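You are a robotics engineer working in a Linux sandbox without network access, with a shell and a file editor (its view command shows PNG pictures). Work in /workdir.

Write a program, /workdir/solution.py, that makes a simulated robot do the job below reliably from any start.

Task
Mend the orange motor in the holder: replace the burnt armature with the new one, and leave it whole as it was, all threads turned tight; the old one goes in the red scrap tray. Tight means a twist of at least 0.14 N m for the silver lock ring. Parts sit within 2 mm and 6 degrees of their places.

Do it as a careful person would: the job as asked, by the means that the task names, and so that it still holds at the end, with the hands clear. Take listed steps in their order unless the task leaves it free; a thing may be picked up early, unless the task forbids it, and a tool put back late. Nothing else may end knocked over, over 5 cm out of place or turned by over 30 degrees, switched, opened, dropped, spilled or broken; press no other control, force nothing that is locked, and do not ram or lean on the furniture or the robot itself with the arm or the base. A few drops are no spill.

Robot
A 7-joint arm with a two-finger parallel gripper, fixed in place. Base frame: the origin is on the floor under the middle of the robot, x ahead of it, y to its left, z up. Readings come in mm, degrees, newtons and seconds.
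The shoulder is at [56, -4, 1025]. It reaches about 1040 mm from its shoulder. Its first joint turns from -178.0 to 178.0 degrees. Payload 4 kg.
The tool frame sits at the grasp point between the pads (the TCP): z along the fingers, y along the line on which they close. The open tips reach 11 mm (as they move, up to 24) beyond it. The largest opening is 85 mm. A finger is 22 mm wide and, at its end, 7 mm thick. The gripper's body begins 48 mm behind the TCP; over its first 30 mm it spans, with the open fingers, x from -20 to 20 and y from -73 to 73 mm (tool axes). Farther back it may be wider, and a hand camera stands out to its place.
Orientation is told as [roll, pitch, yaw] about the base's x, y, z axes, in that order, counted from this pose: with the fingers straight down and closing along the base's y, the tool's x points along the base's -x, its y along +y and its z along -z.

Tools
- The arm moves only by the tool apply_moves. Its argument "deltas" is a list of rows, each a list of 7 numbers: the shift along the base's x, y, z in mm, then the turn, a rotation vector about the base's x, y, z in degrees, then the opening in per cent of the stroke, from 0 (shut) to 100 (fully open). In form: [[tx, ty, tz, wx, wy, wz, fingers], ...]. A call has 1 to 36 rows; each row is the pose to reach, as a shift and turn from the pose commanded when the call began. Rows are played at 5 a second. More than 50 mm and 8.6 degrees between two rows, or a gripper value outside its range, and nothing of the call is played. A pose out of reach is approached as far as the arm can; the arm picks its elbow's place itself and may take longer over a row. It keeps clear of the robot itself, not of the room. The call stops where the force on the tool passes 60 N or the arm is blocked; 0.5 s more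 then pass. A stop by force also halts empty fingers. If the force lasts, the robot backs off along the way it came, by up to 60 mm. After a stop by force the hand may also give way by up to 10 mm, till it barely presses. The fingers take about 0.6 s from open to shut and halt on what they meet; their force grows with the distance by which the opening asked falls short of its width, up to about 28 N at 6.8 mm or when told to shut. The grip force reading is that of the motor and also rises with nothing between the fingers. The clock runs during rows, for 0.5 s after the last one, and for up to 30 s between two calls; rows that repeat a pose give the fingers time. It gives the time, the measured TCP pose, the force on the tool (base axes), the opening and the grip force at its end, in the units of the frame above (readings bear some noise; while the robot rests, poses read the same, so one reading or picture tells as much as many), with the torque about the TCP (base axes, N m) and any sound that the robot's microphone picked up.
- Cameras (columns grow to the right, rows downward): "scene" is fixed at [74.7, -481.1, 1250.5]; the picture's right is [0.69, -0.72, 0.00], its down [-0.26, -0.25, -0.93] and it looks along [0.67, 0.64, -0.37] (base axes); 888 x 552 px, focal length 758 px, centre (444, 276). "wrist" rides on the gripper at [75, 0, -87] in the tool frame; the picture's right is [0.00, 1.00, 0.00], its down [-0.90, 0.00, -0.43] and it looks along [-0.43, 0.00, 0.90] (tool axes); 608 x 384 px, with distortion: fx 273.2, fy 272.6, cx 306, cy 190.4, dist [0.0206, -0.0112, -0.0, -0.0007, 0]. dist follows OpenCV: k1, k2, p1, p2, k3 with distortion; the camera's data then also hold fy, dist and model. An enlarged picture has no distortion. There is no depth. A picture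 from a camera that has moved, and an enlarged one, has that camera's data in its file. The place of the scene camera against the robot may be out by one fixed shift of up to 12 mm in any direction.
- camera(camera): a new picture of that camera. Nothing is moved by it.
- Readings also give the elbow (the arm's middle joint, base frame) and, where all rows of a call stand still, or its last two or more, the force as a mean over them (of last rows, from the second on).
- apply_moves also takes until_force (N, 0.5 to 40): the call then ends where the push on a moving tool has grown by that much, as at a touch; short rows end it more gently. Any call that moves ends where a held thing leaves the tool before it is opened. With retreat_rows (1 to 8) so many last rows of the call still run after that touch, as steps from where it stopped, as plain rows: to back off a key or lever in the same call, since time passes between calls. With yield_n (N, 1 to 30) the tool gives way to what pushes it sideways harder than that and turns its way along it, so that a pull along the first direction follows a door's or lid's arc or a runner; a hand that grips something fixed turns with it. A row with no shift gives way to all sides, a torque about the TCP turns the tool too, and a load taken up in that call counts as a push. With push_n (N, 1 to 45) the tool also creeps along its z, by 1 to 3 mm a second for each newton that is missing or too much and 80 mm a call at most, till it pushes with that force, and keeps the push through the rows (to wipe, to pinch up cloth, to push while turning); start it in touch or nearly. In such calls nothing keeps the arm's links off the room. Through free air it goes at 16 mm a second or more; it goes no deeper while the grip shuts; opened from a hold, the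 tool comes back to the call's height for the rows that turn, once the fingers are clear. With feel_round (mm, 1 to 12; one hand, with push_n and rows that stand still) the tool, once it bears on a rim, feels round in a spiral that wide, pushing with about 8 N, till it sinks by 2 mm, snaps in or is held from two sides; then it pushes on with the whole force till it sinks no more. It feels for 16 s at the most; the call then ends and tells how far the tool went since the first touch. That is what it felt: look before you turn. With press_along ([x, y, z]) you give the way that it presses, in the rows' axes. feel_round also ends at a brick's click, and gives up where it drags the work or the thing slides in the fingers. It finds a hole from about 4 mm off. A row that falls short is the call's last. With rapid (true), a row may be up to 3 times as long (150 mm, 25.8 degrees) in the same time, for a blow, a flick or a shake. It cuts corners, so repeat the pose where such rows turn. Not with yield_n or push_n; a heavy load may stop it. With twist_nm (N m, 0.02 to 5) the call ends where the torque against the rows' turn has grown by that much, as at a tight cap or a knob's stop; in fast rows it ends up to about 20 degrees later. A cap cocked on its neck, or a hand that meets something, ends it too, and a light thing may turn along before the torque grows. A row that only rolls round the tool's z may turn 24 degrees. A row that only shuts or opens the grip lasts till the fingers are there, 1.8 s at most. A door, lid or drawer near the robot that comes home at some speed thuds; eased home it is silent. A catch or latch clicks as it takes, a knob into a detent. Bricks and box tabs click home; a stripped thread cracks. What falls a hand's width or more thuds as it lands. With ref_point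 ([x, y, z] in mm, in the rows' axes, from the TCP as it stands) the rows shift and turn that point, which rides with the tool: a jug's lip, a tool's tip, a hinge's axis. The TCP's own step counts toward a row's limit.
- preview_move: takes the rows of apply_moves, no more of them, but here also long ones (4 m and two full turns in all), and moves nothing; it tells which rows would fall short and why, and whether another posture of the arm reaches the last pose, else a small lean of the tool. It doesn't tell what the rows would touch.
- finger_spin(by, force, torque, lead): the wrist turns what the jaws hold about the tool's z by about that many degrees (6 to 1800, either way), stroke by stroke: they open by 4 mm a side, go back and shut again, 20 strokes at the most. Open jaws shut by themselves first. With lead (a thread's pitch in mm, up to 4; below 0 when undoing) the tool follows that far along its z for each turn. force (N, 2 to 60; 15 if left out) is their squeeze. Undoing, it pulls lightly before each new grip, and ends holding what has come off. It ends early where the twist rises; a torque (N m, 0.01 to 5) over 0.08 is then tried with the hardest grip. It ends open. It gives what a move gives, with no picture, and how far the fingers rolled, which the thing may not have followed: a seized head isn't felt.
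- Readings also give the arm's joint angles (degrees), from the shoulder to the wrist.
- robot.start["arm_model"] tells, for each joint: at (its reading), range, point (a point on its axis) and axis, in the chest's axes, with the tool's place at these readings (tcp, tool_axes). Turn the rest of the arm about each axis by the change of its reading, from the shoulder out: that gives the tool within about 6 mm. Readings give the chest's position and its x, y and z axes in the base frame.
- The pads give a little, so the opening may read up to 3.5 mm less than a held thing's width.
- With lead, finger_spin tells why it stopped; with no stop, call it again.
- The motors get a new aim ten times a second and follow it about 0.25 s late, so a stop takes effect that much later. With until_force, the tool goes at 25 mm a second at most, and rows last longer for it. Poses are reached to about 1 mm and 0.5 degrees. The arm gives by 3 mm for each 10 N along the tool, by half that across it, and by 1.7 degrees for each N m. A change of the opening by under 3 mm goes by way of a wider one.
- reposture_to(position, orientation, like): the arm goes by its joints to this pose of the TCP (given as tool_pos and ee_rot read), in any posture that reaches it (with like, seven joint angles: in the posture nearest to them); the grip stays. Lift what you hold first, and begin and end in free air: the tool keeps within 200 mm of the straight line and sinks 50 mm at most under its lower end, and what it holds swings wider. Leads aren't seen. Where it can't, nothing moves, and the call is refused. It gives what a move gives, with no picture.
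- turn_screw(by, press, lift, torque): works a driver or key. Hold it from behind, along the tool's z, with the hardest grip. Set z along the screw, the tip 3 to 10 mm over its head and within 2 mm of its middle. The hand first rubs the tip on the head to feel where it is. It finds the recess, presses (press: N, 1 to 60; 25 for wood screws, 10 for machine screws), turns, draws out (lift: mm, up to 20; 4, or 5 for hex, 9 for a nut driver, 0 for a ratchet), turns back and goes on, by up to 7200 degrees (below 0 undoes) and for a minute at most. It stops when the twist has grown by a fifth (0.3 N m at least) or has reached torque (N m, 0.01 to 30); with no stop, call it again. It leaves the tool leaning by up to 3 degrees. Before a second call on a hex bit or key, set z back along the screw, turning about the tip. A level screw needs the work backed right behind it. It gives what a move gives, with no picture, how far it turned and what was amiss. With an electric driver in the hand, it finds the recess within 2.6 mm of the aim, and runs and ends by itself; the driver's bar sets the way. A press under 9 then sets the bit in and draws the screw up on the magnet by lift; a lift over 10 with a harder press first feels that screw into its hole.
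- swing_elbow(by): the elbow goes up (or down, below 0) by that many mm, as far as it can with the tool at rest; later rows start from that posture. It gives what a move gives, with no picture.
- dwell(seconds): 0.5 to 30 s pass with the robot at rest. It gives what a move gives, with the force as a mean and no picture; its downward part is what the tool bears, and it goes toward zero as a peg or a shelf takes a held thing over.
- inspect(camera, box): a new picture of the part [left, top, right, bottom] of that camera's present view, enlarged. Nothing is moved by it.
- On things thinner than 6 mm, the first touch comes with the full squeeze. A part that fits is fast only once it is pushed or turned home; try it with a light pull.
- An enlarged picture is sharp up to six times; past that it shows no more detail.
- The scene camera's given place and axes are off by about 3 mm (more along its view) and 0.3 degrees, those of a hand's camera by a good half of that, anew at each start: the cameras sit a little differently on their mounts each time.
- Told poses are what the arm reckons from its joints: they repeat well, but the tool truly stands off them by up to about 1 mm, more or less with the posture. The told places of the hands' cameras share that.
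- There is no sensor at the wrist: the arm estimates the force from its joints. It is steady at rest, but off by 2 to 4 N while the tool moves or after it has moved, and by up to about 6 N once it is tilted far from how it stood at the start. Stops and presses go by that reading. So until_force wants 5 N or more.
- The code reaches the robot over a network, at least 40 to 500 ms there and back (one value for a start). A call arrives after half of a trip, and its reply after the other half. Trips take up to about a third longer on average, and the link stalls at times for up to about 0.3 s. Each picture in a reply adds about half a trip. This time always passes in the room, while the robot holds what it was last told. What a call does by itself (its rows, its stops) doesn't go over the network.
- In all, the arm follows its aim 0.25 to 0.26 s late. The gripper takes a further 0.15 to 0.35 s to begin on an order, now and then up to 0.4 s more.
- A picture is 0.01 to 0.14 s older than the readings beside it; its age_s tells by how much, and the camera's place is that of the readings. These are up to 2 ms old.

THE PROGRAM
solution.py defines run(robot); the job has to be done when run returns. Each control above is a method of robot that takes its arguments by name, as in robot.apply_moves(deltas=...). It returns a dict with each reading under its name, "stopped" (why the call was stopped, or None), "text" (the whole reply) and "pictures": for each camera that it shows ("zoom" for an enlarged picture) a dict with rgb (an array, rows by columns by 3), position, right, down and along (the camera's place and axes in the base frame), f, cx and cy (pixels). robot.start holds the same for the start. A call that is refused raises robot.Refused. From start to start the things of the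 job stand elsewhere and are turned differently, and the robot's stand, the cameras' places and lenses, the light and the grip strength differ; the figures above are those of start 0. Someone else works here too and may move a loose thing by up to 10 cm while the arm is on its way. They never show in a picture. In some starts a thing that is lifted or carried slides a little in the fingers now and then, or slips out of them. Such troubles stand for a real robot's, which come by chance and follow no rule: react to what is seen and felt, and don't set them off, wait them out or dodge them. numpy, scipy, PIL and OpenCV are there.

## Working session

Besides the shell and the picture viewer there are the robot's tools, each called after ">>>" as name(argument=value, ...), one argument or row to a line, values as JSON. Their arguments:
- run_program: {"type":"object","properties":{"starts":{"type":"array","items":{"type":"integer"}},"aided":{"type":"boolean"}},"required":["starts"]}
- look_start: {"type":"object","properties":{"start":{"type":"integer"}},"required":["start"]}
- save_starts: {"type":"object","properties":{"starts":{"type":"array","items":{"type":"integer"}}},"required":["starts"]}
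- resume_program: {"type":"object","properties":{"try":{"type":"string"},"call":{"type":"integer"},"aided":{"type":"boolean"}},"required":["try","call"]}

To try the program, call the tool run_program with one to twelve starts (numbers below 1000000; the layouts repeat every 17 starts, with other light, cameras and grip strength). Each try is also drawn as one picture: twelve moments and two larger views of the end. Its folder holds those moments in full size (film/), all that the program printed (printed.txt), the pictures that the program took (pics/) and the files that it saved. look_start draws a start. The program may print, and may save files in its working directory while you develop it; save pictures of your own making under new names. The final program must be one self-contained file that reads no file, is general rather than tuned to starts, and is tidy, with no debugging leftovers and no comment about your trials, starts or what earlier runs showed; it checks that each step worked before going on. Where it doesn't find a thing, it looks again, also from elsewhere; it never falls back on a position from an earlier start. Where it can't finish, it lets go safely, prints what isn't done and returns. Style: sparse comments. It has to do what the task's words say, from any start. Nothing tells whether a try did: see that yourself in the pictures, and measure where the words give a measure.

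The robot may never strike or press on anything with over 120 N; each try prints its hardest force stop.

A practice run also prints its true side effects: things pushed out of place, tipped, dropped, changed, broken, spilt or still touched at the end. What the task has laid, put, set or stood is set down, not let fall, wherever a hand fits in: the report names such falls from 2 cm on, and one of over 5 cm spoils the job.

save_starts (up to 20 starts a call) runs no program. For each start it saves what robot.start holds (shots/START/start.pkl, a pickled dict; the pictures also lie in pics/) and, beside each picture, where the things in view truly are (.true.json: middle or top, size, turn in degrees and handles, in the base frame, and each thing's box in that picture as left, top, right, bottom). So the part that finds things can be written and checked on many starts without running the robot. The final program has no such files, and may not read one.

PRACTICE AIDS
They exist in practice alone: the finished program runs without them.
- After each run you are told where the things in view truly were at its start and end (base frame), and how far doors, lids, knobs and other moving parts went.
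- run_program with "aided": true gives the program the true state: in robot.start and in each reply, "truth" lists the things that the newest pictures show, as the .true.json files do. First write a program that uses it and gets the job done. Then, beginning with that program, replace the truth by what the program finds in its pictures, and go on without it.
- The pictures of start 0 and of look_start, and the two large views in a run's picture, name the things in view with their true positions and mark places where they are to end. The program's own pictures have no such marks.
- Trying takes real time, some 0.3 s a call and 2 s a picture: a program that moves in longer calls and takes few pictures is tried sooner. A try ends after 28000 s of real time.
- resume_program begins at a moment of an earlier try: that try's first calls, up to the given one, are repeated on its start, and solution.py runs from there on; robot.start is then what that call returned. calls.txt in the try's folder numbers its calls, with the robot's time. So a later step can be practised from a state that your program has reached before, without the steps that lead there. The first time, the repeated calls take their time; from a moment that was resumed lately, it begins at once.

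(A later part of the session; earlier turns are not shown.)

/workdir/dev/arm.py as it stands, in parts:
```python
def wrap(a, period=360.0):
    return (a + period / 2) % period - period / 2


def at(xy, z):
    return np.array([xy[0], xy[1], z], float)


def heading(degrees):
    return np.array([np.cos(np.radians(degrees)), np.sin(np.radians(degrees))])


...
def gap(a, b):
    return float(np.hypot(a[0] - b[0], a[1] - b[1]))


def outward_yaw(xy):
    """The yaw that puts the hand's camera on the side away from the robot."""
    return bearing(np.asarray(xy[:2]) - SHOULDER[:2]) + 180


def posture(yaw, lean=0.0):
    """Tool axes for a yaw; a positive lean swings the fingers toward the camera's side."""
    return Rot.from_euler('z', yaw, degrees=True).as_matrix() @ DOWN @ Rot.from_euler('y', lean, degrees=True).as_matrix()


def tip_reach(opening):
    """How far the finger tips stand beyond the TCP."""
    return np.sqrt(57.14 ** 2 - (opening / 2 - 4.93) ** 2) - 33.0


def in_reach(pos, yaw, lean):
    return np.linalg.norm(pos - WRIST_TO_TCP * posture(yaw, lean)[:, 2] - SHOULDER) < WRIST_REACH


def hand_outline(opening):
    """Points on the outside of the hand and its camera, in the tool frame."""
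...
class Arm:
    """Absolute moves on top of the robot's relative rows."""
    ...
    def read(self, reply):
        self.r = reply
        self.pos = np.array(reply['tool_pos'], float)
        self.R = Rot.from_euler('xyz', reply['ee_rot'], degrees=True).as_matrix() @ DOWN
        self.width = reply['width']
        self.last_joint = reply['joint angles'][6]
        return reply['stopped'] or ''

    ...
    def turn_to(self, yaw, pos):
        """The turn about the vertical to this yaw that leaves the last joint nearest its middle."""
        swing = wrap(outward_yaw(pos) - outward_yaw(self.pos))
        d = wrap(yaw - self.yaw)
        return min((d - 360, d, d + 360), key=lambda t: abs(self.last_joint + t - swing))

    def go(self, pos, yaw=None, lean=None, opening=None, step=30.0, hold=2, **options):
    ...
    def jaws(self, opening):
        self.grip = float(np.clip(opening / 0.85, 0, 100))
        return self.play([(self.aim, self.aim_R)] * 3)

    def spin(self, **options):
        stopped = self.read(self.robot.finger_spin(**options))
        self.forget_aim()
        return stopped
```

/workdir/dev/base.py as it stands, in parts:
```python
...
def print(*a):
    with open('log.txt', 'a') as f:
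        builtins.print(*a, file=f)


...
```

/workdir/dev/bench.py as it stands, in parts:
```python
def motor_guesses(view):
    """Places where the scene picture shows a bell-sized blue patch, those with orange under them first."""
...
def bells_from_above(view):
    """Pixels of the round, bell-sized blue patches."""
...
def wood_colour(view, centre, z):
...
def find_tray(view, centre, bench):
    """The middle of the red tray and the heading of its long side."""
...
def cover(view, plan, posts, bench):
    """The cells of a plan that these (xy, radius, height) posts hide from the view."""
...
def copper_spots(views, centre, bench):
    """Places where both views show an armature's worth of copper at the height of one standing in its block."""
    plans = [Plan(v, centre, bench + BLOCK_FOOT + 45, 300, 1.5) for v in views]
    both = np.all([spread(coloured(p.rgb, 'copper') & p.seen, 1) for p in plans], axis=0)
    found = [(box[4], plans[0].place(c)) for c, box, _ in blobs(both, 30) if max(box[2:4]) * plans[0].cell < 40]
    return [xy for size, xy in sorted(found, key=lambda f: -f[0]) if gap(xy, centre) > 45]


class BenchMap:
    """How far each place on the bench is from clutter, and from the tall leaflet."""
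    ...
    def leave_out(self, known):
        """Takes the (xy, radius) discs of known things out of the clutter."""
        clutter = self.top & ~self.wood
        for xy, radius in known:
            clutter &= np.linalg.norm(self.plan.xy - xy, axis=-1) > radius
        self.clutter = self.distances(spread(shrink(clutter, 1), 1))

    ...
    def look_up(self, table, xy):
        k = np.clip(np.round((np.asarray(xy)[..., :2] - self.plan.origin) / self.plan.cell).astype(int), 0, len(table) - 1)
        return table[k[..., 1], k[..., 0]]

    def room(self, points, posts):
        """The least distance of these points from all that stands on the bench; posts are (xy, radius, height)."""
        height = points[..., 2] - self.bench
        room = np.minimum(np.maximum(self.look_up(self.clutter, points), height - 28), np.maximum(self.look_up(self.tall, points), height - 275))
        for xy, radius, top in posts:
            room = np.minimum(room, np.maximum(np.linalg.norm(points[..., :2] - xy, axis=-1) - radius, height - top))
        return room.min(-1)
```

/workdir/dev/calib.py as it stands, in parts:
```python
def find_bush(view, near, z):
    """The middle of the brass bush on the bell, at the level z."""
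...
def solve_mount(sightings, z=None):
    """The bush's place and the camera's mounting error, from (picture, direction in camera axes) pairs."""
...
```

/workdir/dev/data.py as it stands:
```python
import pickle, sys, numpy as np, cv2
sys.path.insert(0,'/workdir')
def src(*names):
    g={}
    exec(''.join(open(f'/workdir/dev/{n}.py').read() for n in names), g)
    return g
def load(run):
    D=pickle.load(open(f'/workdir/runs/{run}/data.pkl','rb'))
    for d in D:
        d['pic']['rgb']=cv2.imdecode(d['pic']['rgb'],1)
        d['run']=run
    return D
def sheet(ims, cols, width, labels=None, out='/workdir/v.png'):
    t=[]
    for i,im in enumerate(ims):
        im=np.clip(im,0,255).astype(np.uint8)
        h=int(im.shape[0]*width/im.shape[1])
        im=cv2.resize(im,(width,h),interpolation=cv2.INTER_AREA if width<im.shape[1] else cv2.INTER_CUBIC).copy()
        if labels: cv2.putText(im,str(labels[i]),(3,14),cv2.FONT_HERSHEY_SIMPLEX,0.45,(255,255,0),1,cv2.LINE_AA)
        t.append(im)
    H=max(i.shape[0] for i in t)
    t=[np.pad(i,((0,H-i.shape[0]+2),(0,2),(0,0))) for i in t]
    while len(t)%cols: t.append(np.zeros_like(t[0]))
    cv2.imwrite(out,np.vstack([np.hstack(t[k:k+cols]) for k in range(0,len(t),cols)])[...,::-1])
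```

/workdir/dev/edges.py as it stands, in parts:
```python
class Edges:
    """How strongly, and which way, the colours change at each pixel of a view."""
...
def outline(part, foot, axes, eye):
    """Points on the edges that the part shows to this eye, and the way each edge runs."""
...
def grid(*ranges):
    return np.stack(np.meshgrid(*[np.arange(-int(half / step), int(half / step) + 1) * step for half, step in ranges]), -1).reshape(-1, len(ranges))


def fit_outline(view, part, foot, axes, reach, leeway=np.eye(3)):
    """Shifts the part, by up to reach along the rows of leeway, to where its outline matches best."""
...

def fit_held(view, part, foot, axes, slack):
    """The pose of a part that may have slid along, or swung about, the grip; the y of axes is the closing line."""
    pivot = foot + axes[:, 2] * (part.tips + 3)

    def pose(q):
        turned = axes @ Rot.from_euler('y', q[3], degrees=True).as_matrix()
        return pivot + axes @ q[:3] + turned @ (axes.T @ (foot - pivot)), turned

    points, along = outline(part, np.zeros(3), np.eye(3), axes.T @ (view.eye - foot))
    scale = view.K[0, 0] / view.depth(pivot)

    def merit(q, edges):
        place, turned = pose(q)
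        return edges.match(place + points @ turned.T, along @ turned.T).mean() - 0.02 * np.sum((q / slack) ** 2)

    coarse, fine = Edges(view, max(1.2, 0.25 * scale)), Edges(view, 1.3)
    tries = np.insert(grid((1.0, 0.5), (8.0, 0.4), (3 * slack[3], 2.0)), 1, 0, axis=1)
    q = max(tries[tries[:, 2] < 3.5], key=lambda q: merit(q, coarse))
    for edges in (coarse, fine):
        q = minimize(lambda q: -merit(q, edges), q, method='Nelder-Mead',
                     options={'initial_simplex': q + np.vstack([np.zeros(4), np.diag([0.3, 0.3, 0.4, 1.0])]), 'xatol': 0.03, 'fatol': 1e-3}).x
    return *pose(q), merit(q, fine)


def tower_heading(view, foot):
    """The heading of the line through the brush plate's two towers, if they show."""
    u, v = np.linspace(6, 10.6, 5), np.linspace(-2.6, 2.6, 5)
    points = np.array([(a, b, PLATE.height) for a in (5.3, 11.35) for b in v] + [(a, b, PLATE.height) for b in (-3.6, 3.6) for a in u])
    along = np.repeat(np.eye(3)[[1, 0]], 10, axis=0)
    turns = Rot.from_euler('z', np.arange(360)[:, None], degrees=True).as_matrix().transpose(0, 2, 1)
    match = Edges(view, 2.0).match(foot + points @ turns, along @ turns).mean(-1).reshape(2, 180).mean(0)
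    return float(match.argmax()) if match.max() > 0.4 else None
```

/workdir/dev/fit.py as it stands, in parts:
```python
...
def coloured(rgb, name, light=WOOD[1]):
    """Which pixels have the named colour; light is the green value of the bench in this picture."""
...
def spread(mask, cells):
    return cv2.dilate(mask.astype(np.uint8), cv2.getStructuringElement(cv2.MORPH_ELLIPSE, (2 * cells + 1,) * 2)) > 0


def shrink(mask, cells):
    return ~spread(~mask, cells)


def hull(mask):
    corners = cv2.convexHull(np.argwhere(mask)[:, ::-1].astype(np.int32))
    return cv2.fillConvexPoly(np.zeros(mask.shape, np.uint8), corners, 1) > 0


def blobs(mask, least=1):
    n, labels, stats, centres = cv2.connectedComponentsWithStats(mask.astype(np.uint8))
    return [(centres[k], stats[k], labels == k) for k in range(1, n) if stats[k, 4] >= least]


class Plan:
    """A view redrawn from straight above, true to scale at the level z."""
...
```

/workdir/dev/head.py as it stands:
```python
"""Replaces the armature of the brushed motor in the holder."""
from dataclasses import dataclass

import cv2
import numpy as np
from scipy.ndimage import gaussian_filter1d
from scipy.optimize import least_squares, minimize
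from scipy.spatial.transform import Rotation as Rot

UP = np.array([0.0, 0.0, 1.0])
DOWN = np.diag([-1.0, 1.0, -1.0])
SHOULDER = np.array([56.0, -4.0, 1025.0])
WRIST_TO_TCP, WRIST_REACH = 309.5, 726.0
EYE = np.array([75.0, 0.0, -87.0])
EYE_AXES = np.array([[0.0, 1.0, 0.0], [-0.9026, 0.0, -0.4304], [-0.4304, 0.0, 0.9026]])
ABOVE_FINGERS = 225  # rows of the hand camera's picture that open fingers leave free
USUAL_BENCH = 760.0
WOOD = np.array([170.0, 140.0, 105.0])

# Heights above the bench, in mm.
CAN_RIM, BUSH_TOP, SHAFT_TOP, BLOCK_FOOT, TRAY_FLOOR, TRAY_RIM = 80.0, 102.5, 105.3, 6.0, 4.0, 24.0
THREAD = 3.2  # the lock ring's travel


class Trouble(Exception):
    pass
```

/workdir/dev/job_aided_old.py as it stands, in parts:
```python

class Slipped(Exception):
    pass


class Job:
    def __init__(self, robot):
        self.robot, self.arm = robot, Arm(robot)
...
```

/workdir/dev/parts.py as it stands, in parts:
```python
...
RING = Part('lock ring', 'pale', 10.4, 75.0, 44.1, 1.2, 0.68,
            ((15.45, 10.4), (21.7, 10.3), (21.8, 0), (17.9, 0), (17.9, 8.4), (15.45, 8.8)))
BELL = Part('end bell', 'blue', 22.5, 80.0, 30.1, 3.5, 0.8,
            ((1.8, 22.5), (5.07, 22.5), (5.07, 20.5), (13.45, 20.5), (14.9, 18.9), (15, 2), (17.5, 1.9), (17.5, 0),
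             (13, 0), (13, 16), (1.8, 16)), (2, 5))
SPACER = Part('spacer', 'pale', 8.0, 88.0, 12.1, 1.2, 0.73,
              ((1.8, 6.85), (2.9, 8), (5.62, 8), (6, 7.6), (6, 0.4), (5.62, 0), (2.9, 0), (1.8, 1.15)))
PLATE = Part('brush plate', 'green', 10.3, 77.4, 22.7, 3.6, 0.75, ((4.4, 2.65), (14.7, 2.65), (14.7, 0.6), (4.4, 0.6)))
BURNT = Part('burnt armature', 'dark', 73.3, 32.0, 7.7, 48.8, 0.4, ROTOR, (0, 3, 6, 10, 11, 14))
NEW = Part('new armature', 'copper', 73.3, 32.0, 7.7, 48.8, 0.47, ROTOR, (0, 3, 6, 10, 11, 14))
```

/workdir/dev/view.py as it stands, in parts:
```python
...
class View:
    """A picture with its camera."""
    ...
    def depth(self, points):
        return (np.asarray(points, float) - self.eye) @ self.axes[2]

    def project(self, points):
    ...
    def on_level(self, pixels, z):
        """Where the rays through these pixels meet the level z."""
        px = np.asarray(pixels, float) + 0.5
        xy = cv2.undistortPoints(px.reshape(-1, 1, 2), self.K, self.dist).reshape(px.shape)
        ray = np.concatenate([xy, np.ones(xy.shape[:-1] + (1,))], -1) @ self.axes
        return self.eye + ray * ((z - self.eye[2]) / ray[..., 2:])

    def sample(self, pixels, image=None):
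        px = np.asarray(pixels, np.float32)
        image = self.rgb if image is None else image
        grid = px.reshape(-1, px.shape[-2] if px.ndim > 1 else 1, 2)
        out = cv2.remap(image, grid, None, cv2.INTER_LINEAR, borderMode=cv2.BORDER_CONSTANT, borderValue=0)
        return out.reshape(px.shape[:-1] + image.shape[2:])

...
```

```bash
cd /workdir; python3 - <<'EOF'
s=open('dev/edges.py').read()
a=s.index('def fit_held'); b=s.index('def tower_heading')
s=s[:a]+'''def fit_held(view, part, foot, axes, pivot):
    """The pose of a part that may have slid down, or swung about, the grip at pivot; the y of axes is the closing line."""
    points, along = outline(part, np.zeros(3), np.eye(3), axes.T @ (view.eye - foot))
    slide = min(part.height - part.tips + 3, 20.0)
    slack = np.array([1.0, 0.7, 8.0, 4.0])

    def pose(q):
        turned = axes @ Rot.from_euler('y', q[3], degrees=True).as_matrix()
        return pivot + axes @ q[:3] + turned @ (axes.T @ (foot - pivot)), turned

    def match(q, edges):
        place, turned = pose(q)
        return edges.match(place + points @ turned.T, along @ turned.T).mean()

    def cost(q, edges):
        return 0.02 * np.sum(np.log1p((q / slack) ** 2)) - match(q, edges)

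    coarse, fine = Edges(view, max(1.2, 0.25 * view.K[0, 0] / view.depth(pivot))), Edges(view, 1.3)
    tries = np.insert(grid((1.0, 0.5), (slide, 0.5), (12.0, 3.0)), 1, 0, axis=1)
    q = min(tries[tries[:, 2] < 3.5], key=lambda q: cost(q, coarse))
    for edges in (coarse, fine):
        first = q + np.vstack([np.zeros(4), np.diag([0.3, 0.3, 0.4, 1.0])])
        q = minimize(cost, q, (edges,), 'Nelder-Mead', options={'initial_simplex': first, 'xatol': 0.03, 'fatol': 1e-3}).x
    return *pose(q), match(q, fine)


'''+s[b:]
open('dev/edges.py','w').write(s)
EOF
cat > dev/job.py <<'EOF'


class Job:
    def __init__(self, robot):
        self.robot, self.arm = robot, Arm(robot)
        self.mount, self.gains, self.bench = np.zeros(6), 1.0, USUAL_BENCH
        self.motor = self.map = self.first_map = self.tray = None
        self.places = {}    # where parts stand on the bench
        self.held = self.foot = self.axis = None    # the part in the fingers, with its foot and axis in the tool frame
        self.plate_turn = self.plate_heading = None

    # Looking

    def look(self):
        return View(self.robot.camera(camera='wrist')['pictures']['wrist'], self.mount, self.gains)

    def zoom(self, point, span):
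        v = EYE_AXES @ (self.arm.R.T @ (point - self.arm.pos) - EYE - self.mount[:3])
        lens = self.robot.start['pictures']['wrist']
        size = np.array(lens['rgb'].shape[1::-1], float)
        half = size / 2 * np.clip(lens['f'] * span / v[2] / size[1], 1 / 6, 1)
        middle = np.clip([lens['cx'], lens['cy']] + lens['f'] * v[:2] / v[2], half, size - half)
        box = [int(round(b)) for b in (*(middle - half), *(middle + half))]
        return View(self.robot.inspect(camera='wrist', box=box)['pictures']['zoom'], self.mount, self.gains)

    def close_up(self, part, foot, axis=UP, margin=0.0):
        return self.zoom(foot + axis * 0.7 * part.height, margin + (56 if part in ROTORS else 2 * part.radius + 20))

    def overlook(self, xy, aside=0.0):
        """A picture straight down on the bench around xy, from above everything on it."""
        yaw = outward_yaw(xy)
        pos = at(xy + 130 * heading(yaw) + aside * heading(yaw + 90), self.bench + 292)
        self.rise()
        self.move(pos, yaw, 25.0, opening=None if self.held else 85.0, step=25.0 if self.held else 40.0)
        return self.look()

    def find_motor(self):
        guesses = motor_guesses(View(self.robot.start['pictures']['scene']))[:3]
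        for near in guesses + [SHOULDER[:2] + 620 * heading(a) for a in (0, -35, 35, -70, 70)]:
            first = self.overlook(near)
            seen = sorted((first.on_level(p, self.bench + 98) for p in bells_from_above(first)), key=lambda p: gap(p, near))
            for point in seen[:3]:
                # A drawing of the motor on the leaflet shifts differently between two views than the motor does.
                second = self.overlook(point[:2], 70.0)
                again = [second.on_level(p, self.bench + 98) for p in bells_from_above(second)]
                match = [p for p in again if gap(p, point) < 3 + 0.03 * gap(first.eye, second.eye)]
                if match:
                    self.motor = (match[0][:2] + point[:2]) / 2
                    self.gains = WOOD / wood_colour(second, self.motor, self.bench)
                    return
        raise Trouble('the motor is not to be found')

    def survey(self):
        """Maps the bench anew and finds the tray and the new armature on it."""
        views = [self.overlook(self.motor, aside) for aside in (110.0, -20.0)]
        self.map = BenchMap(views, self.motor, self.bench)
        self.first_map = self.first_map or self.map
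        self.places.pop(NEW, None)
        spots = [xy for xy in copper_spots(views, self.motor, self.bench) if self.map.is_open(xy)]
        if spots and self.held is not NEW:
            self.places[NEW] = spots[0]
        self.note_places()
        self.tray = next(filter(None, (find_tray(v, self.motor, self.bench) for v in views)), None)
        return views

    def note_places(self):
        self.map.leave_out([(self.motor, 52.0)] + [(xy, self.footprint(part)[0][0] + 10) for part, xy in self.places.items()])

    def calibrate(self):
        """Finds the motor's axis, the bench's height and the camera's true place on the hand."""
        sightings, near = [], self.motor
        yaw = outward_yaw(self.motor)
        for turn, back, height in ((0, 0, 190), (0, 55, 150), (0, 0, 128), (0, -25, 150), (110, 0, 128), (180, 0, 160), (180, 0, 128)):
            pos = at(near + back * heading(yaw), self.bench + height)
            while not in_reach(pos, yaw, 0.0):
                pos += at(5 * heading(yaw), 0)
            self.travel(pos, yaw + turn, 0.0, 85.0)
            view = self.zoom(at(near, self.bench + BUSH_TOP), 50)
            bush = find_bush(view, near, self.bench + BUSH_TOP)
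            if bush is not None:
                sightings.append((view.pic, view.axes @ (bush - view.eye)))
                near = bush[:2] if len(sightings) == 1 else near
        if len(sightings) < 5:
            raise Trouble("the motor's top is not to be seen clearly")
        bush, self.mount, _ = solve_mount(sightings)
        self.motor, self.bench = bush[:2], bush[2] - BUSH_TOP
        self.feel_bench()
        bush, self.mount, miss = solve_mount(sightings, self.bench + BUSH_TOP)
        self.motor = bush[:2]
        if miss > 0.8:
            raise Trouble('the views of the motor do not agree')

    def feel_bench(self):
        for _ in range(3):
            xy, yaw = self.free_spot(SPACER)
            self.travel(at(xy, self.carry_height()), yaw, 0.0, 0.0)
            if self.spot_is_bare(xy):
                self.move(at(xy, self.bench + tip_reach(0) + 10))
                touched = self.arm.go(at(xy, self.bench + tip_reach(0) - 8), step=1.0, hold=0, until_force=5)
                felt = self.arm.pos[2] - tip_reach(0)
                if touched and abs(felt - self.bench) < 4:
                    self.bench = self.map.bench = felt
                    return
            self.survey()
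        raise Trouble('no bare place on the bench to feel')

    def recognise(self, view, part, foot, reach, share):
        """The foot of the upright part, if the view shows it within reach of this one."""
        foot, match = fit_outline(view, part, foot, np.eye(3), reach)
        if match < share * part.clear:
            return None
        if part is PLATE:
            line = tower_heading(view, foot)
            if line is None:
                return None
            self.plate_turn = line if self.plate_turn is None else self.plate_turn + wrap(line - self.plate_turn, 180)
        return foot

    def see_on_bench(self, part, foot, reach):
        return self.recognise(self.close_up(part, foot, margin=2 * reach - 8), part, foot, (reach, reach, 0), 0.68)

    def see_in_motor(self, part):
        """How far above its seat the part sits on the motor's axis; None if it is not there."""
        seat = at(self.motor, self.bench + part.seat)
        for back, height in ((0, 135), (20, 150)):
            yaw = outward_yaw(self.motor)
            self.travel(at(self.motor + back * heading(yaw), self.bench + height), yaw, 0.0, part.width + 16)
            foot = self.recognise(self.close_up(part, seat), part, seat + 3 * UP, (0.35, 0.35, 6), 0.5)
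            if foot is not None:
                return foot[2] - seat[2]
        return None

    def see_held(self):
        """Measures how the part now sits in the fingers; false if it is askew past telling."""
        arm, part = self.arm, self.held
        foot, axis, across = arm.pos + arm.R @ self.foot, arm.R @ self.axis, arm.R[:, 1]
        view = self.close_up(part, foot, axis, margin=4 + 14 * (part in ROTORS))
        pads = foot + axis * (axis @ (arm.pos + arm.R[:, 2] * (tip_reach(part.width) - 3) - foot))
        foot, axes, match = fit_held(view, part, foot, np.column_stack([np.cross(across, axis), across, axis]), pads)
        if match < 0.55 * part.clear:
            return False
        self.foot = arm.R.T @ (foot - arm.pos)
        if axes[:, 2] @ axis < np.cos(np.radians(2.5)):
            self.axis = arm.R.T @ axes[:, 2]
        return True

    def grip_depth(self):
        """How much of the held part's length lies between the pads."""
        top = 56.4 if self.held in ROTORS else self.held.height
        return top - self.axis @ (tip_reach(self.held.width) * UP - self.foot)

    # Getting about

    @staticmethod
    def footprint(part):
        return [(34.0, 21.0), (12.0, 80.0)] if part is NEW else [(part.radius, part.height)]

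    def posts(self, leave_out=None):
        posts = [(self.motor, 48.0, 24.0), (self.motor, 27.0, 55.0), (self.motor, 22.0, 86.0), (self.motor, 15.0, 106.0)]
        return posts + [(xy, *size) for part, xy in self.places.items() if part is not leave_out for size in self.footprint(part)]

    def hand_room(self, pos, yaw, lean, opening, leave_out=None):
        return self.map.room(np.asarray(pos)[..., None, :] + hand_outline(opening) @ posture(yaw, lean).T, self.posts(leave_out))

    def carry_height(self):
        if self.held is None:
            return self.bench + SHAFT_TOP + 40
        return self.bench + max(SHAFT_TOP + 40, (CAN_RIM + 14 if self.held in ROTORS else SHAFT_TOP + 16) + self.foot[2])

    def move(self, pos, yaw=None, lean=None, **options):
        stopped = self.arm.go(pos, yaw, lean, **options)
        self.check_hold(stopped)
        if stopped and np.linalg.norm(self.arm.pos - pos) > 4:
            raise Trouble(f'the arm was stopped on its way ({stopped})')

    def check_hold(self, stopped=''):
        if self.held and ('left the tool' in stopped or self.arm.width < 2.2):
            self.held = None
            raise Slipped

    def rise(self, step=12.0, **options):
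        if self.arm.aim[2] < self.carry_height() - 1:
            self.move(at(self.arm.aim, self.carry_height()), step=step, hold=0, **options)

    def travel(self, pos, yaw, lean=0.0, opening=None):
        """Up, across and down; the hand turns away from the leaflet where it would swing too near."""
        arm = self.arm
        if gap(arm.aim, pos) > 60 or abs(wrap(yaw - arm.yaw)) > 10 or arm.aim[2] < self.bench + SHAFT_TOP + 15:
            self.rise()
        over = at(pos, max(pos[2], min(self.carry_height(), arm.aim[2] + 1)))
        step = 18.0 if self.held else 35.0
        turn = arm.turn_to(yaw, pos)
        route = [arm.aim + (over - arm.aim) * s + hand_outline(85) @ posture(arm.yaw + turn * s, lean).T for s in np.linspace(0, 1, 20)]
        if abs(turn) > 25 and self.map.look_up(self.map.tall, np.array(route)).min() < 15:
            hub = at(self.motor + 75 * heading(outward_yaw(self.motor) + 60), max(over[2], self.carry_height()))
            self.move(hub, lean=lean, step=step, hold=0)
            self.move(hub, yaw, hold=0)
        if over[2] < pos[2] + 8:
            over = pos
        self.move(over, yaw, lean, opening=opening, step=step, hold=3)
        if over[2] > pos[2]:
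            self.move(pos, step=step / 2, hold=3)

    def free_spot(self, part):
        """The bare place near the motor with the most room for this part and the hand."""
        xy = grid((340, 10.0), (340, 10.0)) + self.motor
        reach = np.linalg.norm(xy - SHOULDER[:2], axis=1)
        xy = xy[(reach < 692) & (reach > 380) & (self.map.look_up(self.map.edge, xy) > part.radius + 30)]
        foot = np.column_stack([xy, np.full(len(xy), self.bench)])
        own = self.map.room(foot[:, None], self.posts()) - part.radius
        foot, own = foot[own > 6], own[own > 6]
        site = 0.1 * np.minimum(self.map.look_up(self.map.edge, foot), 110) - 0.05 * np.linalg.norm(foot[:, :2] - self.motor, axis=1)
        options = []
        for turn in range(-90, 91, 30):
            yaw = outward_yaw(self.motor) + turn
            hand = self.hand_room(foot + UP * (part.tips + tip_reach(part.width)), yaw, 0.0, part.width + 18)
            merit = np.minimum(np.minimum(own, hand + 8), 28) + site - 0.03 * abs(turn)
            options += [(merit[k], k, yaw) for k in np.flatnonzero(hand > 5)]
        if not options:
            raise Trouble(f'no room on the bench for the {part.name}')
        _, k, yaw = max(options)
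        return foot[k, :2], yaw

    def spot_is_bare(self, xy):
        view = self.look()
        plan = Plan(view, xy, self.bench, 24, 2.0)
        open_to_view = plan.seen & (plan.pixels[..., 1] < 150) & (np.linalg.norm(plan.xy - xy, axis=-1) < 24)
        wood = coloured(cv2.blur(plan.rgb, (2, 2)), 'wood', 0.7 * wood_colour(view, xy, self.bench)[1])
        return np.sum(open_to_view & ~wood) < 20

    # Taking hold

    def grasp_pose(self, part, foot, yaw, lean):
        tips = foot + UP * (part.tips + 8 * np.sin(np.radians(abs(lean))))
        return tips - tip_reach(part.width) * posture(yaw, lean)[:, 2]

    def choose_grasp(self, part, foot):
        """The yaw and lean, within reach, with the most room round the hand."""
        options = []
        for yaw in (self.plate_turn - 90, self.plate_turn + 90) if part is PLATE else outward_yaw(foot) + np.arange(-150, 151, 15):
            leans = [lean for lean in (0, 6, -6, 12, -12, 18, -18, 24, -24)
                     if in_reach(at(self.grasp_pose(part, foot, yaw, lean), self.bench + (168 if part is NEW else 148)), yaw, lean)]
            if leans:
                room = self.hand_room(self.grasp_pose(part, foot, yaw, leans[0]), yaw, leans[0], part.width + 16, part)
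                options.append((min(room, 14) - 0.4 * abs(leans[0]) - 0.02 * abs(wrap(yaw - outward_yaw(foot))), yaw, leans[0]))
        if not options:
            raise Trouble(f'the {part.name} is out of reach')
        return max(options)[1:]

    def close_on(self, part, foot):
        arm = self.arm
        goal = self.grasp_pose(part, foot, arm.yaw, arm.lean)
        arm.go(goal, step=3.0, hold=3, until_force=8)
        if np.linalg.norm(arm.pos - goal) > 1.8:
            return False
        arm.jaws(0)
        if abs(arm.width - part.width) > 1.2:
            arm.jaws(part.width + 16)
            return False
        self.held = part
        self.foot, self.axis = arm.R.T @ (foot - arm.pos) * [1, 0, 1], arm.R.T @ UP * [1, 0, 1]
        return True

    def take_from_motor(self, part, rise):
        foot = at(self.motor, self.bench + part.seat + rise * (rise > 2))
        yaw = outward_yaw(self.motor)
        if part is PLATE:
            yaw += wrap(self.plate_turn - 90 - yaw, 180)
        self.move(at(self.motor, self.arm.aim[2]), yaw, hold=0)
        self.move(self.grasp_pose(part, foot, 0, 0) + 8 * UP, step=8.0)
        if self.close_on(part, foot):
            self.rise(5.0, until_force=25)

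    def take_from_bench(self, part):
        foot = at(self.places[part], self.bench + BLOCK_FOOT * (part is NEW))
        yaw, lean = self.choose_grasp(part, foot)
        self.travel(at(self.grasp_pose(part, foot, yaw, lean), self.carry_height()), yaw, lean, part.width + 16)
        foot = self.see_on_bench(part, foot, 12)
        if foot is not None:
            self.move(self.grasp_pose(part, foot, yaw, lean) + UP * (part.height - part.tips + 14), step=15.0, hold=3)
            foot = self.see_on_bench(part, foot, 5)
        if foot is None:
            del self.places[part]
            return
        self.places[part] = foot[:2]
        if part is PLATE:
            yaw += wrap(self.plate_turn - 90 - yaw, 180)
        self.move(at(self.grasp_pose(part, foot, yaw, lean), self.arm.aim[2] - 4), yaw)
        if self.close_on(part, foot):
            del self.places[part]
            self.move(self.arm.aim + 20 * UP, step=4.0, hold=0)
        else:
            self.survey()

    # Putting down

    def upright_pose(self, foot, yaw):
        """The tool's position and lean that stand the held part upright at this place."""
        lean = np.degrees(np.arctan2(self.axis[0], -self.axis[2]))
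        return foot - posture(yaw, lean) @ self.foot, lean

    def foot_height(self):
        return (self.arm.pos + self.arm.R @ self.foot)[2]

    def lower_to(self, foot, slack):
        """Lowers the held part till it touches; gives how far above this place its foot then is."""
        goal, _ = self.upright_pose(foot, self.arm.yaw)
        self.check_hold(self.arm.go(goal - slack * UP, step=1.5, hold=0, until_force=6))
        return self.foot_height() - foot[2]

    def let_go(self):
        part, self.held = self.held, None
        self.arm.jaws(self.arm.width + 14)
        self.move(self.arm.aim + UP * (part.height - part.tips + 12), step=6.0, hold=3)

    def park(self):
        part = self.held
        for _ in range(3):
            xy, yaw = self.free_spot(part)
            foot, turn = at(xy, self.bench), wrap(yaw - self.arm.yaw)
            pos, lean = self.upright_pose(foot, yaw)
            self.travel(at(pos, self.carry_height()), yaw, lean)
            if part is PLATE:
                self.plate_turn += turn
            if self.spot_is_bare(xy):
                self.see_held()
                pos, lean = self.upright_pose(foot, yaw)
                self.check_hold(self.arm.go(pos + 16 * UP, lean=lean, step=14.0, until_force=15))
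                if self.lower_to(foot, 6) < 7:
                    self.let_go()
                    foot = self.see_on_bench(part, foot, 6)
                    if foot is not None:
                        self.places[part] = foot[:2]
                    return
            self.survey()
        raise Trouble(f'the {part.name} cannot be put down')

    def fit_in(self):
        part = self.held
        seat = at(self.motor, self.bench + part.seat + THREAD * (part is RING))
        yaw = outward_yaw(self.motor)
        if part is PLATE:
            yaw = self.arm.yaw + wrap(self.plate_heading - self.plate_turn)
            self.plate_turn = self.plate_heading
        pos, lean = self.upright_pose(seat, yaw)
        self.travel(at(pos, self.carry_height()), yaw, lean)
        if not self.see_held() and part is not NEW:
            return self.park()
        start = self.bench + (CAN_RIM if part is NEW else SHAFT_TOP) + 4 - seat[2]
        for nudge in [(0, 0)] * 2 + [r * heading(yaw + a) for r in (0.9, 1.8) for a in (0, 180, 90, 270)]:
            place = seat + at(nudge, 0)
            pos, lean = self.upright_pose(place, yaw)
            self.move(pos + start * UP, lean=lean, step=4.0, hold=3)
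            high = self.lower_to(place, 4)
            if high > 1.5 and self.see_held():
                high = self.foot_height() - seat[2]
            if high < (4 if part is NEW else 1.8):
                return self.let_go()
            start = high + 3
            self.move(self.arm.aim + 3 * UP, step=1.5, hold=0)
        self.rise(4.0)
        if part is NEW:
            raise Trouble('the new armature does not go in')
        self.park()

    def scrap(self):
        """Lays the held armature down in the tray, leaning so that it tips over as its end touches."""
        for _ in range(3):
            if self.tray:
                yaw, lean, pos, under = self.choose_tray_pose()
                self.travel(at(pos, self.carry_height()), yaw, 0.0)
                view = self.look()
                if np.mean(coloured(view.sample(view.project(under)), 'red')) > 0.5:
                    self.move(at(pos, self.carry_height()), yaw, lean)
                    self.move(pos + 50 * UP, step=14.0)
                    self.check_hold(self.arm.go(pos, step=2.5, hold=0, until_force=6))
                    self.held = None
                    self.arm.jaws(24)
                    self.move(self.arm.aim + 25 * (UP - self.arm.aim_R[:, 2]), step=8.0, hold=0)
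                    return
            self.survey()
        raise Trouble('the scrap tray is not to be found')

    def choose_tray_pose(self):
        middle, long_side = self.tray
        options = []
        for k in range(4):
            yaw, lean = long_side + 90 * k, 42.0
            pos = at(middle + 14 * heading(yaw), self.bench + TRAY_FLOOR + 18) - tip_reach(7.7) * posture(yaw, lean)[:, 2]
            off = abs(wrap(yaw - outward_yaw(middle)))
            if in_reach(at(pos, self.carry_height()), yaw, lean) and off < 135:
                options.append((min(self.hand_room(pos + 22 * UP, yaw, lean, 25), 20) + 6 * (k % 2 == 0) - 0.05 * off, yaw, lean, pos))
        if not options:
            raise Trouble('the scrap tray is out of reach')
        floor = [at(middle + a * heading(long_side) + b * heading(long_side + 90), self.bench + TRAY_FLOOR) for a, b in grid((40, 10), (30, 10))]
        return *max(options, key=lambda o: o[0])[1:], np.array(floor)

    def burnt_is_in_tray(self):
        views = self.survey()
        if not self.tray:
            return False
        plan = Plan(views[0], self.tray[0], self.bench + TRAY_FLOOR + 11, 90, 1.5)
        tray = coloured(plan.rgb, 'red')
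        return tray.any() and np.sum(shrink(hull(tray), 3) & ~spread(tray, 1)) * plan.cell ** 2 > 200

    # Finding what has been moved or dropped

    def clues(self, part, views):
        """Places that were bare and now show something, the likeliest to be this part first."""
        found = []
        for view in views:
            plan = Plan(view, self.motor, self.bench + 6, 420, 1.0)
            light = wood_colour(view, self.motor, self.bench)[1]
            bare_before = self.first_map.was_bare(plan.xy)
            new = plan.seen & (plan.pixels[..., 1] < ABOVE_FINGERS) & ~cover(view, plan, self.posts(), self.bench)
            own = coloured(plan.rgb, part.colour, light)
            new &= bare_before & (own | ~coloured(plan.rgb, 'wood', 0.6 * light))
            for _, box, mask in blobs(spread(shrink(new, 1), 3), 110):
                if max(box[2:4]) < 95:
                    share = np.sum(mask & new & own) / np.sum(mask & new)
                    size = min(box[4] / (3.2 * (part.radius + 2) ** 2), 3.2 * (part.radius + 2) ** 2 / box[4])
                    found.append((min(share, 0.4) + 0.3 * size, plan.place(box[:2] + box[2:4] / 2)))
        places = []
        for _, xy in sorted(found, key=lambda f: -f[0]):
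            if all(gap(xy, other) > 15 for other in places):
                places.append(xy)
        return places

    def search(self, part):
        """Looks over the bench, then closely at each likely thing, until the part is found standing."""
        for attempt in range(3):
            self.places.pop(part, None)
            views = self.survey()
            if part is NEW and NEW in self.places:
                return
            if attempt:
                views = [self.overlook(self.motor, aside) for aside in ((240.0, 40.0), (-90.0, 170.0))[attempt - 1]]
            for xy in self.clues(part, views)[:4]:
                foot = at(xy, self.bench)
                self.places[part] = xy
                self.note_places()
                yaw = outward_yaw(xy)
                if in_reach(at(xy + 40 * heading(yaw), self.carry_height()), yaw, 12.0):
                    self.travel(at(xy + 40 * heading(yaw), self.carry_height()), yaw, 12.0, 85.0)
                    foot = self.see_on_bench(part, foot, 16)
                    if foot is not None:
                        self.places[part] = foot[:2]
                        return self.note_places()
                del self.places[part]
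        raise Trouble(f'the {part.name} is not to be found')

    # The steps

    def over_ring(self, rise):
        self.travel(at(self.motor, self.bench + 135), outward_yaw(self.motor), 0.0, RING.width + 20)
        self.move(at(self.motor, self.bench + RING.seat + rise - 2.5 + tip_reach(RING.width)), step=6.0, hold=3)

    def undo_ring(self):
        if self.see_in_motor(RING) is None:
            raise Trouble('the lock ring is not to be seen')
        self.over_ring(0.0)
        for _ in range(7):
            if 'come off' in self.arm.spin(by=-1800, force=40, lead=-1.0):
                self.arm.grip, self.held = 0.0, RING
                self.foot, self.axis = UP * (tip_reach(RING.width) - 2), -UP
                if self.arm.width > RING.width - 2 and self.see_held() and self.grip_depth() > 7:
                    return self.move(at(self.motor, self.carry_height()), lean=0.0, step=4.0)
                self.lower_to(at(self.motor, self.bench + RING.seat + THREAD), 4)
                self.let_go()
                self.over_ring(THREAD)
        raise Trouble('the lock ring does not come off')

    def remove(self, part):
        for _ in range(TRIES):
            try:
                if not self.held:
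                    rise = self.see_in_motor(part)
                    if rise is None:
                        return self.search(part)
                    if part is PLATE and self.plate_heading is None:
                        self.plate_heading = self.plate_turn
                    self.take_from_motor(part, rise)
                if self.held:
                    self.park()
                    return None if part in self.places else self.search(part)
            except Slipped:
                pass
        raise Trouble(f'the {part.name} cannot be taken off')

    def discard(self):
        self.survey()
        for _ in range(TRIES):
            try:
                rise = self.see_in_motor(BURNT)
                if rise is None:
                    self.search(BURNT)
                else:
                    self.take_from_motor(BURNT, rise)
                if not self.held:
                    continue
                self.scrap()
            except Slipped:
                pass
            if self.burnt_is_in_tray():
                return
        raise Trouble('the burnt armature does not get into the tray')

    def install(self, part):
        rise = None
        for _ in range(2 * TRIES):
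            try:
                if rise is not None:
                    self.take_from_motor(part, rise)
                else:
                    if part not in self.places:
                        self.search(part)
                    self.take_from_bench(part)
                    if not self.held:
                        continue
                if self.held:
                    self.fit_in()
            except Slipped:
                pass
            rise = None if part in self.places else self.see_in_motor(part)
            if rise is not None and rise < 2.2 + 1.2 * THREAD * (part is RING):
                return
        raise Trouble(f'the {part.name} cannot be fitted')

    def tighten_ring(self):
        self.over_ring(1.5)
        stops = 0
        for _ in range(8):
            stopped = self.arm.spin(by=1800 if stops == 0 else 60, force=40, torque=0.3, lead=1.0)
            stops += 'torque' in stopped
            if stops > 1 and 'torque' in stopped and abs(self.arm.r['fingers rolled']) < 15:
                break
            if stops:
                self.move(at(self.motor, self.bench + RING.seat - 2 + tip_reach(RING.width)), lean=0.0, opening=RING.width + 20, step=2.0)
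        self.arm.grip = 80.0
        self.rise(6.0)
        rise = self.see_in_motor(RING)
        if not stops or rise is None or rise > 2.2:
            raise Trouble('the lock ring does not turn tight')

    def mend(self, todo):
        """Works through the steps, striking each off the list as it is done."""
        self.find_motor()
        self.survey()
        self.calibrate()
        while todo:
            _, step = todo[0]
            step()
            todo.pop(0)
        self.overlook(self.motor)

    def steps(self):
        return ([('undo the lock ring', self.undo_ring)]
                + [(f'take off the {p.name}', partial(self.remove, p)) for p in (RING, BELL, SPACER, PLATE)]
                + [('put the burnt armature in the tray', self.discard)]
                + [(f'fit the {p.name}', partial(self.install, p)) for p in (NEW, PLATE, SPACER, BELL, RING)]
                + [('tighten the lock ring', self.tighten_ring)])

    def back_off(self):
        """Sets down whatever is held, on the bench, and lifts the hand clear."""
        arm = self.arm
        if self.held:
            try:
                xy, yaw = self.free_spot(self.held)
                self.travel(at(xy, self.carry_height()), yaw)
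            except (Trouble, Slipped):
                pass
            arm.go(at(arm.aim, self.bench + 15), step=4.0, hold=0, until_force=6)
            arm.jaws(arm.width + 14)
        arm.go(at(arm.aim, max(arm.aim[2], self.bench + 170)), step=10.0)
EOF
cat > dev/run.py <<'EOF'


def run(robot):
    job = Job(robot)
    todo = job.steps()
    try:
        job.mend(todo)
    except (Trouble, Slipped, robot.Refused) as trouble:
        print(f'Stopped: {trouble}. Not done: {", ".join(name for name, _ in todo) or "nothing"}.')
        job.back_off()
EOF
python3 - <<'EOF'
s=open('/workdir/dev/head.py').read()
s=s.replace("from dataclasses import dataclass\n","from dataclasses import dataclass\nfrom functools import partial\n")
s=s.replace("THREAD = 3.2  # the lock ring's travel\n","THREAD = 3.2  # the lock ring's travel\nTRIES = 4\n")
s+='''

class Slipped(Exception):
    def __str__(self):
        return 'a part slipped out of the fingers'
'''
open('/workdir/dev/head.py','w').write(s)
s=open('/workdir/dev/parts.py').read()
s+="ROTORS = (BURNT, NEW)\n"
open('/workdir/dev/parts.py','w').write(s)
s=open('/workdir/dev/bench.py').read()
s=s.replace('''    def room(self''','''    def is_open(self, xy):
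        return self.look_up(self.edge, xy) > 5 and self.look_up(self.tall, xy) > 5

    def was_bare(self, xy):
        return self.look_up(shrink(spread(self.wood, 1), 2), xy)

    def room(self''')
open('/workdir/dev/bench.py','w').write(s)
EOF
cat > dev/dbg.py <<'EOF'


import builtins, pickle, traceback, sys
TRUTH, DATA, STATE, SNAP = {}, [], {}, {}
KEYS = {'silver lock ring': 'lock ring', 'blue end bell': 'end bell', 'cream shaft spacer': 'spacer', 'green brush plate': 'brush plate',
        'burnt armature': 'burnt armature', 'new armature': 'new armature', 'red scrap tray': 'tray', 'beech block': 'block', 'motor leaflet': 'leaflet'}
PARTS = {p.name: p for p in (RING, BELL, SPACER, PLATE, NEW, BURNT)}


def short(x):
    if isinstance(x, (np.ndarray, float)):
        return np.round(x, 2).tolist()
    if isinstance(x, (tuple, list)):
        return [short(y) for y in x]
    return x.name if isinstance(x, Part) else x if isinstance(x, (str, int, bool, dict, np.generic, type(None))) else '_'


def log(*a):
    with open('log.txt', 'a') as f:
        builtins.print(*[short(x) for x in a], file=f)


def traced(f, name):
    def inner(*a, **k):
        out = f(*a, **k)
        log('   >', name, [x for x in a if isinstance(x, Part)], out)
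        return out
    return inner


def snapshot(job):
    return dict(motor=job.motor, bench=job.bench, mount=job.mount, gains=job.gains, tray=job.tray, foot=job.foot, axis=job.axis,
                plate_turn=job.plate_turn, plate_heading=job.plate_heading, held=job.held and job.held.name,
                places={p.name: xy for p, xy in job.places.items()}, todo=len(STATE['todo']), grip=job.arm.grip)


class Spy:
    def __init__(self, robot):
        self._r, self.start, self.Refused, self.n = robot, robot.start, robot.Refused, 0
        self.note('start', {}, robot.start)

    def note(self, name, kw, r):
        job = STATE.get('job')
        frames = []
        f = sys._getframe()
        while f:
            if isinstance(f.f_locals.get('self'), Job) and f.f_code.co_name not in ('inner', 'mend', 'move', 'zoom', 'close_up', 'look'):
                frames.append(f.f_code.co_name)
                if isinstance(f.f_locals.get('part'), Part):
                    STATE['part'] = f.f_locals['part'].name
            f = f.f_back
        where = '<'.join(frames)
        moved = []
        for t in r.get('truth', []):
            k = KEYS.get(t['name'])
            if k and 'centre' in t:
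                old = TRUTH.get(k)
                if old is None or np.abs(np.subtract(old['centre'], t['centre'])).max() > 1.5 or abs(old.get('tilt', 0) - t.get('tilt', 0)) > 2:
                    moved.append(k)
                TRUTH[k] = t
        held = job.held.name if job and job.held else None
        line = f"{self.n} t={r.get('clock', '')} {name} {where} [{STATE.get('part')}]"
        if 'tool_pos' in r and name not in ('camera', 'inspect'):
            line += f" pos={r['tool_pos']} rot={r['ee_rot']} F={r['contact_force']} w={r['width']} q7={r['joint angles'][6]}"
            skip = ('chest', 'elbow', 'joint', 'clock', 'tool_pos', 'ee_rot', 'contact_force', 'wrist_torque', 'width', 'grip_force', 'mean force')
            extra = ' | '.join(l for l in r['text'].splitlines() if not l.startswith(skip))
            extra = extra.replace("the force on the tool changed by as much as was asked; the commanded pose now lies on the row's line, as far along as the tool got", 'TOUCH')
            if extra:
                line += ' !! ' + extra
            if held in TRUTH and any(KEYS.get(t['name']) == held for t in r.get('truth', [])):
                R = Rot.from_euler('xyz', r['ee_rot'], degrees=True).as_matrix() @ DOWN
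                line += f" HELD {held} {np.round(R.T @ (np.array(TRUTH[held]['centre']) - r['tool_pos']), 1).tolist()} tilt {TRUTH[held].get('tilt')}"
        for k in moved:
            if k != held:
                line += f" MOVED {k} {TRUTH[k]['centre']} yaw {TRUTH[k].get('yaw')} tilt {TRUTH[k].get('tilt')}"
        log(line)
        if job:
            SNAP[self.n] = snapshot(job)
        if name in ('camera', 'inspect') and job:
            pic = dict(next(iter(r['pictures'].values())))
            pic['rgb'] = cv2.imencode('.png', np.asarray(pic['rgb'], np.uint8))[1]
            DATA.append(dict(snapshot(job), n=self.n, where=where, pic=pic, truth=dict(TRUTH), pos=job.arm.pos, R=job.arm.R, width=job.arm.width,
                             part=STATE.get('part')))

    def __getattr__(self, name):
        def call(**kw):
            r = getattr(self._r, name)(**kw)
            self.n += 1
            self.note(name, kw, r)
            return r
        return call


for _n in ('fit_outline', 'tower_heading', 'solve_mount'):
    globals()[_n] = traced(globals()[_n], _n)
for _n in ('see_in_motor', 'lower_to', 'grip_depth', 'free_spot', 'spot_is_bare', 'choose_grasp', 'burnt_is_in_tray', 'clues'):
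    setattr(Job, _n, traced(getattr(Job, _n), _n))
_fit_held = fit_held


def fit_held(view, part, foot, axes, pivot):
    f, a, m = _fit_held(view, part, foot, axes, pivot)
    log('   > fit_held', part, 'shift', axes.T @ (f - foot), 'pitch', float(np.degrees(np.arcsin(axes[:, 0] @ a[:, 2]))), 'match', m / part.clear)
    return f, a, m


def run(robot):
    job = STATE['job'] = Job(Spy(robot))
    todo = STATE['todo'] = job.steps()
    try:
        globals().get('dev_main', Job.mend)(job, todo)
        log('DONE')
    except Exception:
        log('FAILED', traceback.format_exc()[-900:])
        print('FAILED', traceback.format_exc()[-200:])
        try:
            job.look()
            job.back_off()
        except Exception:
            log(traceback.format_exc()[-300:])
    pickle.dump(DATA, open('data.pkl', 'wb'))
    pickle.dump(SNAP, open('snap.pkl', 'wb'))
EOF
cat > dev/mkdev.sh <<'EOF'
#!/bin/bash
cd /workdir; dev/mk.sh dev/{head,arm,view,fit,parts,edges,bench,calib,job,dbg}.py "$@"; python3 -c "import solution"
EOF
cat > dev/mkfinal.sh <<'EOF'
#!/bin/bash
cd /workdir; dev/mk.sh dev/{head,arm,view,fit,parts,edges,bench,calib,job,run}.py; python3 -c "import solution"
EOF
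chmod +x dev/*.sh; dev/mkdev.sh
cat > dev/t_spot.py <<'EOF'
import sys,time; sys.path.insert(0,'/workdir/dev')
from data import *
import glob
g=src('head','arm','view','fit','parts','edges','bench','calib','job'); globals().update(g)
runs=[r.split('/')[-1] for r in sorted(glob.glob('/workdir/runs/01[45]*'))]
ims=[]
for r in runs:
    D=load(r); S=[d for d in D if 'overlook<survey' in d['where']][:2]
    j=Job.__new__(Job); d=D[14]; j.motor,j.bench,j.mount,j.gains=d['motor'],d['bench'],d['mount'],d['gains']; j.places={}; j.held=None; j.first_map=None
    vs=[View(d['pic'],j.mount,j.gains) for d in S]; it=iter(vs); j.overlook=lambda *a: next(it)
    j.survey(); im=np.clip(vs[0].rgb,0,255).astype(np.uint8).copy(); t=time.time()
    for p in (RING,BELL,SPACER,PLATE):
        xy,yaw=j.free_spot(p); j.places[p]=xy
        cv2.polylines(im,[vs[0].project([at(xy+p.radius*heading(a),j.bench) for a in range(0,360,20)]).round().astype(np.int32)],True,(0,255,0))
        cv2.line(im,*[tuple(q) for q in vs[0].project([at(xy,j.bench),at(xy-30*heading(yaw),j.bench)]).round().astype(int).tolist()],(0,0,255))
    j.note_places()
    print(r,round(time.time()-t,1),[(p.name[:6],round(wrap(j.choose_grasp(p,at(xy,j.bench))[0]-outward_yaw(xy))),j.choose_grasp(p,at(xy,j.bench))[1]) for p,xy in j.places.items() if p is not PLATE])
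    ims.append(im[:240])
sheet(ims,3,608,runs)
EOF
python3 dev/t_spot.py
```

```text
014_start15 0.1 [('new ar', 0, 6), ('lock r', 0, 0), ('end be', 0, 0), ('spacer', 30, 0)]
014_start5 0.2 [('new ar', 0, 0), ('lock r', -45, 0), ('end be', 0, 0), ('spacer', -30, 0)]
015_start1 0.3 [('new ar', 0, 0), ('lock r', 0, 0), ('end be', 15, 0), ('spacer', 0, 0)]
015_start10 0.4 [('new ar', 0, 0), ('lock r', -15, 0), ('end be', -30, 0), ('spacer', 30, 0)]
015_start11 0.2 [('new ar', 0, 0), ('lock r', 0, 0), ('end be', -30, 0), ('spacer', 0, 0)]
015_start13 0.1 [('new ar', 0, 0), ('lock r', 45, 0), ('end be', 30, 0), ('spacer', -120, 0)]
015_start14 0.4 [('new ar', 0, 0), ('lock r', -45, 0), ('end be', 0, 0), ('spacer', 0, 0)]
015_start2 0.3 [('new ar', 0, 0), ('lock r', 0, 0), ('end be', 0, 0), ('spacer', 0, 0)]
015_start3 0.3 [('new ar', 0, 0), ('lock r', -15, 0), ('end be', 0, 0), ('spacer', 0, 0)]
015_start4 0.2 [('new ar', 0, 6), ('lock r', 0, 0), ('end be', 30, 0), ('spacer', 0, 0)]
015_start6 0.2 [('new ar', 0, 0), ('lock r', 0, 0), ('end be', 0, 0), ('spacer', 0, 0)]
015_start7 0.2 [('new ar', 0, 0), ('lock r', 15, 0), ('end be', 0, 0), ('spacer', -30, 0)]
015_start8 0.2 [('new ar', 0, 0), ('lock r', 15, 0), ('end be', 30, 0), ('spacer', 0, 0)]
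015_start9 0.2 [('new ar', 0, 0), ('lock r', -45, 0), ('end be', 15, 0), ('spacer', 0, 0)]
```

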